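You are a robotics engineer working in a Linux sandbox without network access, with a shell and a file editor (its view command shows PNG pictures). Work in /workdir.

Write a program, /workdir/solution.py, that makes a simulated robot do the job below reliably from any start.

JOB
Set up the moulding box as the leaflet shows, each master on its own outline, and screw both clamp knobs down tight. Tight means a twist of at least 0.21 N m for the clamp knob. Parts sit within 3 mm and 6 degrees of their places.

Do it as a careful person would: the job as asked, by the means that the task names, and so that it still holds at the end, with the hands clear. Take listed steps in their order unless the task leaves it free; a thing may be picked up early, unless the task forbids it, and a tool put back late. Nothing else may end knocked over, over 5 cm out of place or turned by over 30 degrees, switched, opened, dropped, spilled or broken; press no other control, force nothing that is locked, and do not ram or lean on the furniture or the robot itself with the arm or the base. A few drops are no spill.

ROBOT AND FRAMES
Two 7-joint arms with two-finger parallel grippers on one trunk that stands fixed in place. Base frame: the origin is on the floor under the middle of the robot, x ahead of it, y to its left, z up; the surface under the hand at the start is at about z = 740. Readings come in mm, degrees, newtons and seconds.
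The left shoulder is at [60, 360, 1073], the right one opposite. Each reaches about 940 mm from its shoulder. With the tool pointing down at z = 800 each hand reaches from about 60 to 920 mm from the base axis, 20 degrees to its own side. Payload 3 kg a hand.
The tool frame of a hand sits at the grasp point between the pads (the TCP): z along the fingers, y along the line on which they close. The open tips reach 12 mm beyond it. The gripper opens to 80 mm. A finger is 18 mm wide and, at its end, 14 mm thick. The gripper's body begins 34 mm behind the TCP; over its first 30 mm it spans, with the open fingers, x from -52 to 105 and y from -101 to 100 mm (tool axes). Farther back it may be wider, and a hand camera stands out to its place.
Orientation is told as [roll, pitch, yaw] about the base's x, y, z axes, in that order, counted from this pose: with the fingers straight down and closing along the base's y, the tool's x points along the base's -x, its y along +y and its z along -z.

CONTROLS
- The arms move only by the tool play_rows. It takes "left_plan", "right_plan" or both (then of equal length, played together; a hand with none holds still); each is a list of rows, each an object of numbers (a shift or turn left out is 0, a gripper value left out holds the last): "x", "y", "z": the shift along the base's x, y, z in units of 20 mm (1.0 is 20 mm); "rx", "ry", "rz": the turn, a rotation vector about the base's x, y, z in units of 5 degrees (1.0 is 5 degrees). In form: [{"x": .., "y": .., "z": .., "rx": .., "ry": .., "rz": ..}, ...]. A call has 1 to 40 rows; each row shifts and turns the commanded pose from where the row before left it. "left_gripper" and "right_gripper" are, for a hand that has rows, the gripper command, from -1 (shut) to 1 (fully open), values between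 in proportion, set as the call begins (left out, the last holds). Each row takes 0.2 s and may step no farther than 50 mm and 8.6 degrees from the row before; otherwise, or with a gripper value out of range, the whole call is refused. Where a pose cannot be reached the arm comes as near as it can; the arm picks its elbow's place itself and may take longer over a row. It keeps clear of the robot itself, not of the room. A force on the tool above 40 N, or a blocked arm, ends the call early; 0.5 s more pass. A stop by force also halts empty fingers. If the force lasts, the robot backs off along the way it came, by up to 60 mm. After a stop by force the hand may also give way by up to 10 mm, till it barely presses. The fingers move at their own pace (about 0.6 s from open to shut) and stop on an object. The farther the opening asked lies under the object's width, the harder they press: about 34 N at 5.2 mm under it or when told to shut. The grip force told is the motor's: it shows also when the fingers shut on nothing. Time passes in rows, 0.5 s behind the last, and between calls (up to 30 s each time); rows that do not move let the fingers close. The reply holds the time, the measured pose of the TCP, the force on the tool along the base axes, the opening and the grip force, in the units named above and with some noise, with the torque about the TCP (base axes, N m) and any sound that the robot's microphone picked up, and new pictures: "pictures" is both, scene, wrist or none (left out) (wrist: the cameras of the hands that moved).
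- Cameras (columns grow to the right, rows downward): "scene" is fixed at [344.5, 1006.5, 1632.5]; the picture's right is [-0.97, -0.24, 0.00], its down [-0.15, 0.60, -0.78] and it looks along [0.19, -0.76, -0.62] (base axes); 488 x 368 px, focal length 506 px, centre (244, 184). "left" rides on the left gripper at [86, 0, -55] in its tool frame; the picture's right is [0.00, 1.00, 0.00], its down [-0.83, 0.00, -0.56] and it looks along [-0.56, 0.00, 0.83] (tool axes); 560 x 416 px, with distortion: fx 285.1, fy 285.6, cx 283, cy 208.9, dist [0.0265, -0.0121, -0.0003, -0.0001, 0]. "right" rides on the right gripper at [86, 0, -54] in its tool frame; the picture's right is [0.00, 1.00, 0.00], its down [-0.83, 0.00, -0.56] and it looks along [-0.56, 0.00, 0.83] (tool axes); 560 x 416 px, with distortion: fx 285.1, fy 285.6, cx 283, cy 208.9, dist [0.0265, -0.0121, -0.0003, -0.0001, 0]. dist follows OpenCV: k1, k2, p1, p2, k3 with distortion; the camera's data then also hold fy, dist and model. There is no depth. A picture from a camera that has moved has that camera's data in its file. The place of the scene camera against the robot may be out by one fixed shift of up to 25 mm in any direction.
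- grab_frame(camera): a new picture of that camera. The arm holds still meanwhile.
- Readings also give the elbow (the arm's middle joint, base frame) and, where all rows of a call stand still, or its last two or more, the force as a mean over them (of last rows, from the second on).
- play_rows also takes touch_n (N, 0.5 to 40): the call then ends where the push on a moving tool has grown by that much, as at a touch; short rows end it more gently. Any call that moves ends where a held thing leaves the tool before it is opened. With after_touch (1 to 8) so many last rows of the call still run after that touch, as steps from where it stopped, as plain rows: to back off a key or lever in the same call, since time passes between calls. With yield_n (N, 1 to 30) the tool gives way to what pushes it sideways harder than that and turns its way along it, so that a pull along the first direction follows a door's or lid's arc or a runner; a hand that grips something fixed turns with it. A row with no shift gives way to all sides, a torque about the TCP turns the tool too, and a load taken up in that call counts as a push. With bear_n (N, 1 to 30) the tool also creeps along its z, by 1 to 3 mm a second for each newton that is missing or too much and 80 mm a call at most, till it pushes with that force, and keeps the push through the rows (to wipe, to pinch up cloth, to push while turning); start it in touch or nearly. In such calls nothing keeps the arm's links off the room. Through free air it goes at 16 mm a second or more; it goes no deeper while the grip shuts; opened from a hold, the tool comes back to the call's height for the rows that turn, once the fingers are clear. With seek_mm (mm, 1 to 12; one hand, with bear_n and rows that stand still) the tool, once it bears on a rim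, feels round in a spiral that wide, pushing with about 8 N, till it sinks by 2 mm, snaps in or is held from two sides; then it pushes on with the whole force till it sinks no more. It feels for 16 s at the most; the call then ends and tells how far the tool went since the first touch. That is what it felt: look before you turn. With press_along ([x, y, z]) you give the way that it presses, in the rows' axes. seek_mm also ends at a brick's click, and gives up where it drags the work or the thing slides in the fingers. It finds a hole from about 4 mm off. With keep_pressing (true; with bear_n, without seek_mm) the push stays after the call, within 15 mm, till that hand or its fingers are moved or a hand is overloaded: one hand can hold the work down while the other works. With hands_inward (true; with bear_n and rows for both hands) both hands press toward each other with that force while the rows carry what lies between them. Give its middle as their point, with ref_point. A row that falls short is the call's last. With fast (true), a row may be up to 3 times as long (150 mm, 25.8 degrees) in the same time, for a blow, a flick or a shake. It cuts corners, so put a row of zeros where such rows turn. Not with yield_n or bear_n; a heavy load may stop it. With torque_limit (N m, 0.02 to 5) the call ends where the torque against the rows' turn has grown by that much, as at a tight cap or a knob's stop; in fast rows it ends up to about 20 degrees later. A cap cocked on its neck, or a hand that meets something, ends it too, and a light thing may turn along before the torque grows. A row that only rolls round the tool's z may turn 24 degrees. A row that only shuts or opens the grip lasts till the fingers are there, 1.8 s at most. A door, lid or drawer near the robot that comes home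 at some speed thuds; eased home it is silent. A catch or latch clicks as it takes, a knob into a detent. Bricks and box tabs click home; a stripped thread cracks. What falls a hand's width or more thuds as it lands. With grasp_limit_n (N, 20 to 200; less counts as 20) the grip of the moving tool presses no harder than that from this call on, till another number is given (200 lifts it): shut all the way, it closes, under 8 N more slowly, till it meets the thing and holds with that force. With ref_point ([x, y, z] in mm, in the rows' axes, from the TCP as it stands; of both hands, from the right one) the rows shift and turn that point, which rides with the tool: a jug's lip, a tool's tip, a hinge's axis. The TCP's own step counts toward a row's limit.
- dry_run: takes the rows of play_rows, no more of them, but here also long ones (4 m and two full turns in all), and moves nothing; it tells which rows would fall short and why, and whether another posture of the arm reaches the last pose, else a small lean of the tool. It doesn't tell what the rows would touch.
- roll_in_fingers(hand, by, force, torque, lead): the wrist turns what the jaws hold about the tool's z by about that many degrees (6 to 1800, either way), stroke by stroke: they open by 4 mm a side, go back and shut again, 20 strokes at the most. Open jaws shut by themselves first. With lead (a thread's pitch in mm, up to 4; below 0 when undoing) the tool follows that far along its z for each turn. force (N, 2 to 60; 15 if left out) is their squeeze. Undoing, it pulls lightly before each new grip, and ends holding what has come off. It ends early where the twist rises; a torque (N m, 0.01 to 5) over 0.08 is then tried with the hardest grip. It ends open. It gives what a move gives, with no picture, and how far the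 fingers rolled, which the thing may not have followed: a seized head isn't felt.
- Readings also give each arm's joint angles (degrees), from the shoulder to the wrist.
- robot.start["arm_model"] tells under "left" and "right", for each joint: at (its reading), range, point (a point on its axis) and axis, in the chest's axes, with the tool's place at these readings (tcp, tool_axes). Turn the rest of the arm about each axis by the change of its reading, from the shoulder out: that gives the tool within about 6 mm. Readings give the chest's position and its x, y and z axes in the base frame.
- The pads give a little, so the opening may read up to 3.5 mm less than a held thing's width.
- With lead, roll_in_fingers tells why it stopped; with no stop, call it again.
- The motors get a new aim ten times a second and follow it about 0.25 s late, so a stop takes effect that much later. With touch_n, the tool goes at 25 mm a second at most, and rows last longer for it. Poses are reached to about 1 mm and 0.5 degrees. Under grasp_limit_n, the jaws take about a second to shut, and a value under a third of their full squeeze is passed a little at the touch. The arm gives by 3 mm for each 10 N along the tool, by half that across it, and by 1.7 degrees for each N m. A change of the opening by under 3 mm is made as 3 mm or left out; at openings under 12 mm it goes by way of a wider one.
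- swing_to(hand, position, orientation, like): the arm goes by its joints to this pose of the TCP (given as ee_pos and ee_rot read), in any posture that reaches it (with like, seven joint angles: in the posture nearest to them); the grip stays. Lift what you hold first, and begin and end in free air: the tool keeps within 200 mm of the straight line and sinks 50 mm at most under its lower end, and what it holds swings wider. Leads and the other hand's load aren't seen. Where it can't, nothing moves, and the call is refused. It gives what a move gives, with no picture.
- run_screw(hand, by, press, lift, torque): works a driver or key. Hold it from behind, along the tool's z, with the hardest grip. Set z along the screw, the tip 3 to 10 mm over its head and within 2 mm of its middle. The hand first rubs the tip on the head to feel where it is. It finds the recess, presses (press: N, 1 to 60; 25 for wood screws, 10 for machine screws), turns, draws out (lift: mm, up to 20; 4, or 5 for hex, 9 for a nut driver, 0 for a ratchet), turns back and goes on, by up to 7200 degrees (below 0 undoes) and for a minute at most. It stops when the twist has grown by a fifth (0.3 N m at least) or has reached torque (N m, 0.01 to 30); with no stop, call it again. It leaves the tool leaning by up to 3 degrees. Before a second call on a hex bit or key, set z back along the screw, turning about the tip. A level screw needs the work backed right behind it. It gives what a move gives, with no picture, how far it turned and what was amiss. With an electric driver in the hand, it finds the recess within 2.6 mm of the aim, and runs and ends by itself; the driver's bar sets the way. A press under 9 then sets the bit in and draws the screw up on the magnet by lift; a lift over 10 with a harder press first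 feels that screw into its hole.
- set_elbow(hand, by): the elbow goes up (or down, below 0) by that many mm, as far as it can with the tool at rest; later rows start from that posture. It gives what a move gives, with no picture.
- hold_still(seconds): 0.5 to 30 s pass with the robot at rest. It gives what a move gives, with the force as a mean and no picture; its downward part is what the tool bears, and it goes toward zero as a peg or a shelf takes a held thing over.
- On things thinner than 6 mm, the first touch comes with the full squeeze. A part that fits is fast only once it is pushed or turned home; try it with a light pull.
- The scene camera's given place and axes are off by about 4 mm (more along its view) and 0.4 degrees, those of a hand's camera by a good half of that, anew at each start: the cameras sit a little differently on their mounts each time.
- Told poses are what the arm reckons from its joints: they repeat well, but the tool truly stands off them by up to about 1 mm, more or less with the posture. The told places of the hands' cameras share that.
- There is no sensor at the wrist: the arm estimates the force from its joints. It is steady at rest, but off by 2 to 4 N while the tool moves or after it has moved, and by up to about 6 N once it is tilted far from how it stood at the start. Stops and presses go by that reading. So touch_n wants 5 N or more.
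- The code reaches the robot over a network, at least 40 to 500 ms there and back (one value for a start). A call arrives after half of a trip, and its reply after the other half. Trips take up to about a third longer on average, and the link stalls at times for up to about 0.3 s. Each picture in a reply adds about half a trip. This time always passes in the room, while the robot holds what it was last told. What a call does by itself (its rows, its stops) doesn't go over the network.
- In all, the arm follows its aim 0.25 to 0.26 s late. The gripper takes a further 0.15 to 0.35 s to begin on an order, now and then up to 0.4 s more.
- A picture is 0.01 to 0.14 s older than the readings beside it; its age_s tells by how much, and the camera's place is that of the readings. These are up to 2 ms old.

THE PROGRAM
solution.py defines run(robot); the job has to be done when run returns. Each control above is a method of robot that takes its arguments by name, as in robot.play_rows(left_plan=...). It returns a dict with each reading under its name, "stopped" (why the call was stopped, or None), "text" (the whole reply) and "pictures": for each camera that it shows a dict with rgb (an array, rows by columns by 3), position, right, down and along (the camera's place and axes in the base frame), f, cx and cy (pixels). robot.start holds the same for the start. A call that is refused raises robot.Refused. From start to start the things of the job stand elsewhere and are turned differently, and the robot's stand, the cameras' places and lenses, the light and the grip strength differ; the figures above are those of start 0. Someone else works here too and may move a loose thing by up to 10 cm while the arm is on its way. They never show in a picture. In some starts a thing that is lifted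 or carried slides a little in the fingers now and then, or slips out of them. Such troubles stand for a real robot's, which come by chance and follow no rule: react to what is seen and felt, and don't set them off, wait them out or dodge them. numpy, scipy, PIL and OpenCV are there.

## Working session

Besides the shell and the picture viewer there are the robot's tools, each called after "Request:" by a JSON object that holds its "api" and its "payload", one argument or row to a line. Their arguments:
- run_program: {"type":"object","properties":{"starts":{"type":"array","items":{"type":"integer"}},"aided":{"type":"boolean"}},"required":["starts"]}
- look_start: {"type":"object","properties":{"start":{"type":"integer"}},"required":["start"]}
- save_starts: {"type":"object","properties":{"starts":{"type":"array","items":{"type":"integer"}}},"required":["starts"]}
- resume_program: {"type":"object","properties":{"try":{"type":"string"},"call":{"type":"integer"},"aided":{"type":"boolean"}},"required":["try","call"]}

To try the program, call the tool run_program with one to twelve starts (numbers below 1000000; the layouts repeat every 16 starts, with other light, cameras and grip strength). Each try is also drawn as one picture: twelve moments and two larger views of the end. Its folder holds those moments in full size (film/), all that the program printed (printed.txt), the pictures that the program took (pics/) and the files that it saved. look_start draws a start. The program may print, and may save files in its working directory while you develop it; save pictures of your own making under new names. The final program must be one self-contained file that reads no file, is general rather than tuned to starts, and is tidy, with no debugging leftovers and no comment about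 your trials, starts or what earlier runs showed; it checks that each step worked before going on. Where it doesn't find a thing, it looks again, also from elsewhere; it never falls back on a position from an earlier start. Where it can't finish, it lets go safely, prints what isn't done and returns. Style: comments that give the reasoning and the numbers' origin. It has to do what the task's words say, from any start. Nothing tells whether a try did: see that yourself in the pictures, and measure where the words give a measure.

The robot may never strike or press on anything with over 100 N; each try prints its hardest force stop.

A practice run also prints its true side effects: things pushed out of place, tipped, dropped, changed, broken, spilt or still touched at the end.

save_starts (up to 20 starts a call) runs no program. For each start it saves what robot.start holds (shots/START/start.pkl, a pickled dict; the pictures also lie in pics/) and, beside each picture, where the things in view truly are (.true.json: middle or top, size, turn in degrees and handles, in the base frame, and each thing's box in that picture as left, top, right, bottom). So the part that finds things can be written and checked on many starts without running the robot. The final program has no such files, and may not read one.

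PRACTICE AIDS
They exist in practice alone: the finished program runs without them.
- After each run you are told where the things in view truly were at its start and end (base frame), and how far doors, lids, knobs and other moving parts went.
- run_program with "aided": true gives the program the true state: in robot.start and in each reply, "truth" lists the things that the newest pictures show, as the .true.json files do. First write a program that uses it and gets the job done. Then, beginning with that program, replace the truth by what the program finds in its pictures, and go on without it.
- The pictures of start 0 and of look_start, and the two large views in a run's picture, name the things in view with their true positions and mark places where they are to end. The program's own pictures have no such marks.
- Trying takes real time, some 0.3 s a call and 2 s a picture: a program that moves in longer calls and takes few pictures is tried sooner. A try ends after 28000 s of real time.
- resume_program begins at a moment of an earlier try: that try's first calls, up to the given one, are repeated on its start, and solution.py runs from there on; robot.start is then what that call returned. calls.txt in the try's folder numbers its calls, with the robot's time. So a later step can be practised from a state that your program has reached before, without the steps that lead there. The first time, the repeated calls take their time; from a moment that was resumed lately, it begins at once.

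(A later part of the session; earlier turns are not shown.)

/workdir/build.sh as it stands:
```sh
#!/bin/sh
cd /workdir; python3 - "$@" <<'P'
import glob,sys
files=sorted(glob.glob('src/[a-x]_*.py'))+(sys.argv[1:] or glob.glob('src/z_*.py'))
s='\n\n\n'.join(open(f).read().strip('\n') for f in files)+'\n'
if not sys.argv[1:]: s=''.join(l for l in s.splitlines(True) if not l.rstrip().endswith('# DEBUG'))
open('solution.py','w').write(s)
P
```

```bash
cd /workdir; cp dev/final_028.py solution.py; grep -o "stopped.*" runs/029_start374/replies.txt | sed 's/row [0-9]*//' | cut -c1-150 | sort | uniq -c; grep -n "Trouble" -B6 -A3 runs/029_start374/log.txt | cut -c1-160; grep -n -i -B5 -A3 "stopped.*force" runs/029_start374/replies.txt | cut -c1-520 | head -30
```

```text
      8 stopped in  (left hand): the force on the tool changed by as much as was asked; the commanded pose now lies on the row's line, as far along as the too
      1 stopped in  (left hand): the force on the tool passed its limit at 40 N (the readings are from after the stop); the commanded pose is now the measured
      1 stopped in  (left hand): the held thing left the tool; the commanded pose is now the measured one
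      1 stopped in  (right hand): it sank and bears again, or is held from two sides; the commanded pose is now the measured one
      4 stopped in  (right hand): the force on the tool changed by as much as was asked; the commanded pose now lies on the row's line, as far along as the to
      4 stopped: the twist at the wrist rose to the torque asked for
85-      [pic 25 #102 t=261]
86-   board [-0.18  0.19  0.01] [ 0. -0.  0.] [   0.83    0.65 2413.39]
87-   placed long wall [0.31 0.2  1.17] [ 0.1 -0.6 -0.1] [  0.97   0.97 765.4 ]
88-      [pic 26 #105 t=267]
89-take long wall left cost 3.8 lean 0 [ 0.  -1.1 -0. ] [ 0.  -0.  -0.1] [  0.95   0.95 801.94]
90-  width 10.1 for 10.0 35.8 [-0.1  0.3  0.1]
91:Trouble: the long wall slipped out of the fingers.
92-      [pic 27 #111 t=279]
93-      [pic 28 #113 t=282]
94-      [pic 29 #115 t=285]
70-#42 play_rows {'right_plan': 13, 'touch_n': 8}
71-    t: 98.1 | right_ee_pos: [689.5, 56.2, 789.5] | right_ee_rot: [-0.2, 0.1, 94.2] | right_ft_force: [0.8, 0.4, -0.5] | right_ft_torque: [-0.17, 0.07, 0.06] | right_width: 28.4 | right_grasp_force: 36.1 | right_joint angles: [26.3, 59.2, 10.6, 69.2, -11.7, 52.5, -55.2] | right joints allow a turn about the tool's z of: [190.0, -170.0]
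72-#43 play_rows {'right_plan': 4, 'touch_n': 8}
73-    t: 99.5 | right_ee_pos: [689.9, 56.6, 782.1] | right_ee_rot: [-0.2, 0.1, 94.2] | right_ft_force: [-0.1, -0.2, 0.1] | right_ft_torque: [0.1, -0.03, -0.02] | right_width: 28.4 | right_grasp_force: 36.1 | right_joint angles: [26.4, 60.1, 10.5, 68.6, -11.8, 52.2, -55.2] | right joints allow a turn about the tool's z of: [190.0, -170.0]
74-#44 play_rows {'right_plan': 8, 'touch_n': 8}
75:    t: 101.9 | right_ee_pos: [690.5, 56.4, 772.6] | right_ee_rot: [0.1, -0.3, 94.2] | right_ft_force: [0.8, 0.2, 1.2] | right_ft_torque: [-0.12, -0.01, -0.03] | right_width: 28.4 | right_grasp_force: 35.5 | right_joint angles: [26.2, 61.5, 10.7, 67.7, -11.6, 51.8, -55.6] | right joints allow a turn about the tool's z of: [190.0, -170.0] | stopped in row 8 (right hand): the force on the tool changed by as much as was asked; the commanded pose now lies on the row's line, as far along as the tool got
76-#45 play_rows {'right_plan': 1, 'right_gripper': -0.09000000000000008}
77-    t: 103.0 | right_ee_pos: [690.5, 56.4, 772.6] | right_ee_rot: [0.1, -0.3, 94.2] | right_ft_force: [0.9, 0.2, 1.0] | right_mean force: [0.92, 0.25, 1.14] | right_ft_torque: [-0.13, 0.0, -0.03] | right_width: 36.4 | right_grasp_force: 0.1 | right_joint angles: [26.2, 61.5, 10.7, 67.7, -11.6, 51.8, -55.6] | right joints allow a turn about the tool's z of: [190.0, -170.0]
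78-#46 play_rows {'right_plan': 5}
--
104-#61 play_rows {'left_plan': 13, 'touch_n': 8}
105-    t: 143.8 | left_ee_pos: [689.1, 107.4, 791.6] | left_ee_rot: [-0.2, -0.2, 58.6] | left_ft_force: [-0.1, 1.4, 0.4] | left_ft_torque: [-0.26, -0.13, 0.0] | left_width: 37.4 | left_grasp_force: 36.2 | left_joint angles: [35.1, 45.8, -14.7, 95.4, 16.0, 40.7, 71.1] | left joints allow a turn about the tool's z of: [320.0, -60.0]
106-#62 play_rows {'left_plan': 5, 'touch_n': 8}
107-    t: 145.4 | left_ee_pos: [689.9, 108.1, 781.4] | left_ee_rot: [-0.2, -0.2, 59.1] | left_ft_force: [-0.3, 1.0, -0.7] | left_ft_torque: [-0.21, -0.09, -0.11] | left_width: 37.4 | left_grasp_force: 36.1 | left_joint angles: [34.8, 47.0, -14.5, 94.9, 16.3, 40.0, 71.3] | left joints allow a turn about the tool's z of: [320.0, -60.0]
108-#63 play_rows {'left_plan': 7, 'touch_n': 8}
109:    t: 147.3 | left_ee_pos: [690.2, 109.0, 776.1] | left_ee_rot: [-0.2, -0.2, 59.1] | left_ft_force: [1.0, 1.3, 0.2] | left_ft_torque: [-0.11, 0.02, -0.03] | left_width: 37.4 | left_grasp_force: 36.0 | left_joint angles: [34.6, 47.7, -14.4, 94.6, 16.4, 39.6, 71.2] | left joints allow a turn about the tool's z of: [320.0, -60.0] | stopped in row 7 (left hand): the force on the tool changed by as much as was asked; the commanded pose now lies on the row's line, as far along as the tool got
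110-#64 play_rows {'left_plan': 5, 'bear_n': 10, 'press_along': [0, 0, -1], 'seek_mm': 4}
111-    t: 164.7 | left_ee_pos: [686.8, 109.9, 772.8] | left_ee_rot: [-0.1, 0.1, 59.1] | left_ft_force: [-1.2, 2.5, 9.0] | left_mean force: [0.81, 1.21, 7.59] | left_ft_torque: [-0.32, -0.08, -0.22] | left_width: 37.4 | left_grasp_force: 35.9 | left_joint angles: [34.3, 47.5, -13.8, 95.4, 16.4, 39.0, 71.0] | left joints allow a turn about the tool's z of: [320.0, -60.0] | the left tool went since the first touch: [-3.5, 1.3, -0.1]
112-#65 play_rows {'left_plan': 1, 'left_gripper': 0.135}
--
138-#80 play_rows {'left_plan': 13, 'touch_n': 8}
139-    t: 202.0 | left_ee_pos: [682.4, 165.6, 788.6] | left_ee_rot: [-0.1, 0.4, -84.4] | left_ft_force: [0.7, -0.2, -0.3] | left_ft_torque: [-0.08, -0.07, 0.11] | left_width: 31.7 | left_grasp_force: 36.1 | left_joint angles: [17.1, 41.3, 0.3, 102.3, -0.9, 36.6, -66.3] | left joints allow a turn about the tool's z of: [170.0, -210.0]
140-#81 play_rows {'left_plan': 4, 'touch_n': 8}
141-    t: 203.3 | left_ee_pos: [683.3, 165.8, 781.0] | left_ee_rot: [0.2, 0.1, -84.0] | left_ft_force: [0.7, 1.0, -0.7] | left_ft_torque: [-0.14, -0.18, -0.12] | left_width: 31.7 | left_grasp_force: 35.9 | left_joint angles: [17.0, 42.2, 0.4, 102.1, -0.7, 35.5, -66.2] | left joints allow a turn about the tool's z of: [170.0, -220.0]
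142-#82 play_rows {'left_plan': 8, 'touch_n': 8}
143:    t: 205.2 | left_ee_pos: [683.2, 165.7, 776.0] | left_ee_rot: [0.2, 0.1, -84.0] | left_ft_force: [-0.2, 1.3, -0.4] | left_ft_torque: [-0.32, -0.03, -0.11] | left_width: 31.7 | left_grasp_force: 35.9 | left_joint angles: [16.9, 42.8, 0.5, 101.9, -0.8, 35.2, -66.0] | left joints allow a turn about the tool's z of: [170.0, -220.0] | stopped in row 7 (left hand): the force on the tool changed by as much as was asked; the commanded pose now lies on the row's line, as far along as the tool got
144-#83 play_rows {'left_plan': 5, 'bear_n': 10, 'press_along': [0, 0, -1], 'seek_mm': 4}
145:    t: 222.9 | left_ee_pos: [680.8, 167.8, 772.1] | left_ee_rot: [0.1, 0.1, -84.5] | left_ft_force: [0.4, 1.1, -0.1] | left_mean force: [0.05, -0.38, 7.51] | left_ft_torque: [-0.35, -0.08, 0.04] | left_width: 31.7 | left_grasp_force: 36.3 | left_joint angles: [15.8, 43.0, 1.4, 102.4, -1.9, 34.6, -66.0] | left joints allow a turn about the tool's z of: [170.0, -220.0] | the left tool went since the first touch: [-2.1, 3.0, 0.0] | stops so far: 1, the hardest at 40 N | stopped in row 5 (left hand): the force on t
146-#84 play_rows {'left_plan': 1, 'left_gripper': -0.007499999999999951}
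147-    t: 224.1 | left_ee_pos: [680.8, 167.7, 772.1] | left_ee_rot: [0.1, 0.1, -84.5] | left_ft_force: [0.4, 1.1, -0.4] | left_mean force: [0.57, 1.13, -0.07] | left_ft_torque: [-0.25, -0.14, 0.02] | left_width: 39.6 | left_grasp_force: 0.0 | left_joint angles: [15.8, 43.0, 1.4, 102.4, -1.9, 34.6, -66.0] | left joints allow a turn about the tool's z of: [170.0, -220.0] | stops so far: 1, the hardest at 40 N
```

```bash
cd /workdir; grep -E "calibrate|stopped|RUB|HOP" runs/029_start374/log.txt | cut -c1-130 | head -24; sed -n '/take heart/,/placed/p' runs/029_start374/log.txt | cut -c1-120; echo; grep -h -o "passed its limit at [0-9]* N" runs/0{16,17,19,20,21,22,23,24}*/replies.txt | sort | uniq -c; python3 - <<'E'
import glob,re,collections
n=collections.Counter(); r=collections.Counter()
for f in glob.glob('runs/0*/log.txt'):
    if int(f[5:8]) not in (16,17,19,22,23): continue
    part=None; last=''
    for l in open(f):
        if l.startswith('take'): part=' '.join(l.split()[1:3])
        if l.startswith('   stopped'): n[part]+=1
        if l.startswith('   RUB') and last.startswith('   stopped'): r[part]+=1
        last=l
print({k:(r[k],n[k]) for k in n})
E
```

```text
  calibrate right [-1.5  2.8] [-0.   0.5 -0. ] [    0.9      0.73 10579.47]
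  calibrate left [ 0.9 -0.4] [0.3 0.6 1.1] [    0.93     0.75 11239.22]
   stopped [ 0.73  0.15 -0.28] high 0.1
   stopped [0.62 1.01 2.74] high 3.0
   RUB 0 [-2.78  1.91 -0.56] high -0.3 None
   stopped [0.06 0.1  4.08] high 4.0
   RUB 0 [-2.34  2.2   0.18] high 0.1 stopped in row 5 (left hand): the force on the tool passed its limit at 40 N (the readings a
   stopped [ 0.27 -0.1   0.63] high -0.0
   stopped [ 0.09 -1.01  1.5 ] high 0.2
   stopped [-0.02 -0.04 -0.46] high 0.1
   stopped [0.4  0.07 0.17] high 0.4
   stopped [0.33 0.02 1.53] high 3.8
   stopped [ 0.32 -1.33  0.74] high 0.0
   stopped [0.34 0.39 9.25] high 8.6
   RUB 0 [-0.66 -1.61  0.55] high -0.1 stopped in row 5 (right hand): it sank and bears again, or is held from two sides; the comm
   stopped [-0.28  0.21  0.74] high -0.2
take heart master left cost 8.5 lean 0 [ 0.5 -1.5  0. ] [0.  0.  0.5] [  0.91   0.91 382.88]
  width 37.4 for 38.5 36.0 [ 0.5 -0.8  0.1]
      [pic 15 #57 t=134]
   firm [-1.4 -0.2 -0.1] [-0.1  0.   0.4] [  0.85   0.85 270.72] 37.4
   slid [-1.6 -0.3  0.1] [-0.1 -0.2  0.2] [  0.85   0.85 271.3 ] 37.4
   board [ 0.9  -0.2  -0.07] [ 0.   -0.    0.25] [   0.82    0.66 3068.57]
      [pic 16 #60 t=138]
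   firm [-1.2 -0.2 -0.4] [-0.2  0.1  0.4] [  0.85   0.85 260.28] 37.4
   slid [-1.6 -0.3 -0. ] [-0.3 -0.3  0.1] [  0.82   0.82 266.24] 37.4
   board [0.06 0.06 0.02] [-0.   -0.   -0.01] [   0.66    0.56 3301.11]
   stopped [0.62 1.01 2.74] high 3.0
   RUB 0 [-2.78  1.91 -0.56] high -0.3 None
      [pic 17 #67 t=168]
   board [-3.74  0.9   0.33] [ 0.    0.   -0.15] [   0.68    0.55 3637.75]
   placed heart master [-0.15  0.17 -0.19] [-0.1 -0.6  0. ] [  0.9    0.9  387.42]

      4 passed its limit at 40 N
      1 passed its limit at 46 N
      1 passed its limit at 50 N
      2 passed its limit at 52 N
      2 passed its limit at 53 N
      1 passed its limit at 54 N
{'frog master': (11, 60), 'butterfly master': (13, 60), 'heart master': (8, 60), 'long wall': (31, 118), 'end wall': (44, 117), 'clamp strap': (14, 116), 'clamp knob': (41, 116)}
```

```bash
cd /workdir; ./build.sh; cmp solution.py dev/final_028.py && cmp solution.py runs/028_start377/solution.py && echo identical; grep -n -i -E "#.*(trial|earlier|tried|run [0-9]|start [0-9]|debug|todo|layout|truth)" solution.py; grep -n -E "open\(|pickle|truth|imwrite" solution.py; wc -l solution.py; tail -3 solution.py
```

```text
identical
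2010:    def is_open(self, seat, part):
2020:                for part, room in rooms.items() for seat in self.seats if self.is_open(seat, part)}
2127 solution.py

def run(robot):
    Job(robot).do()
```

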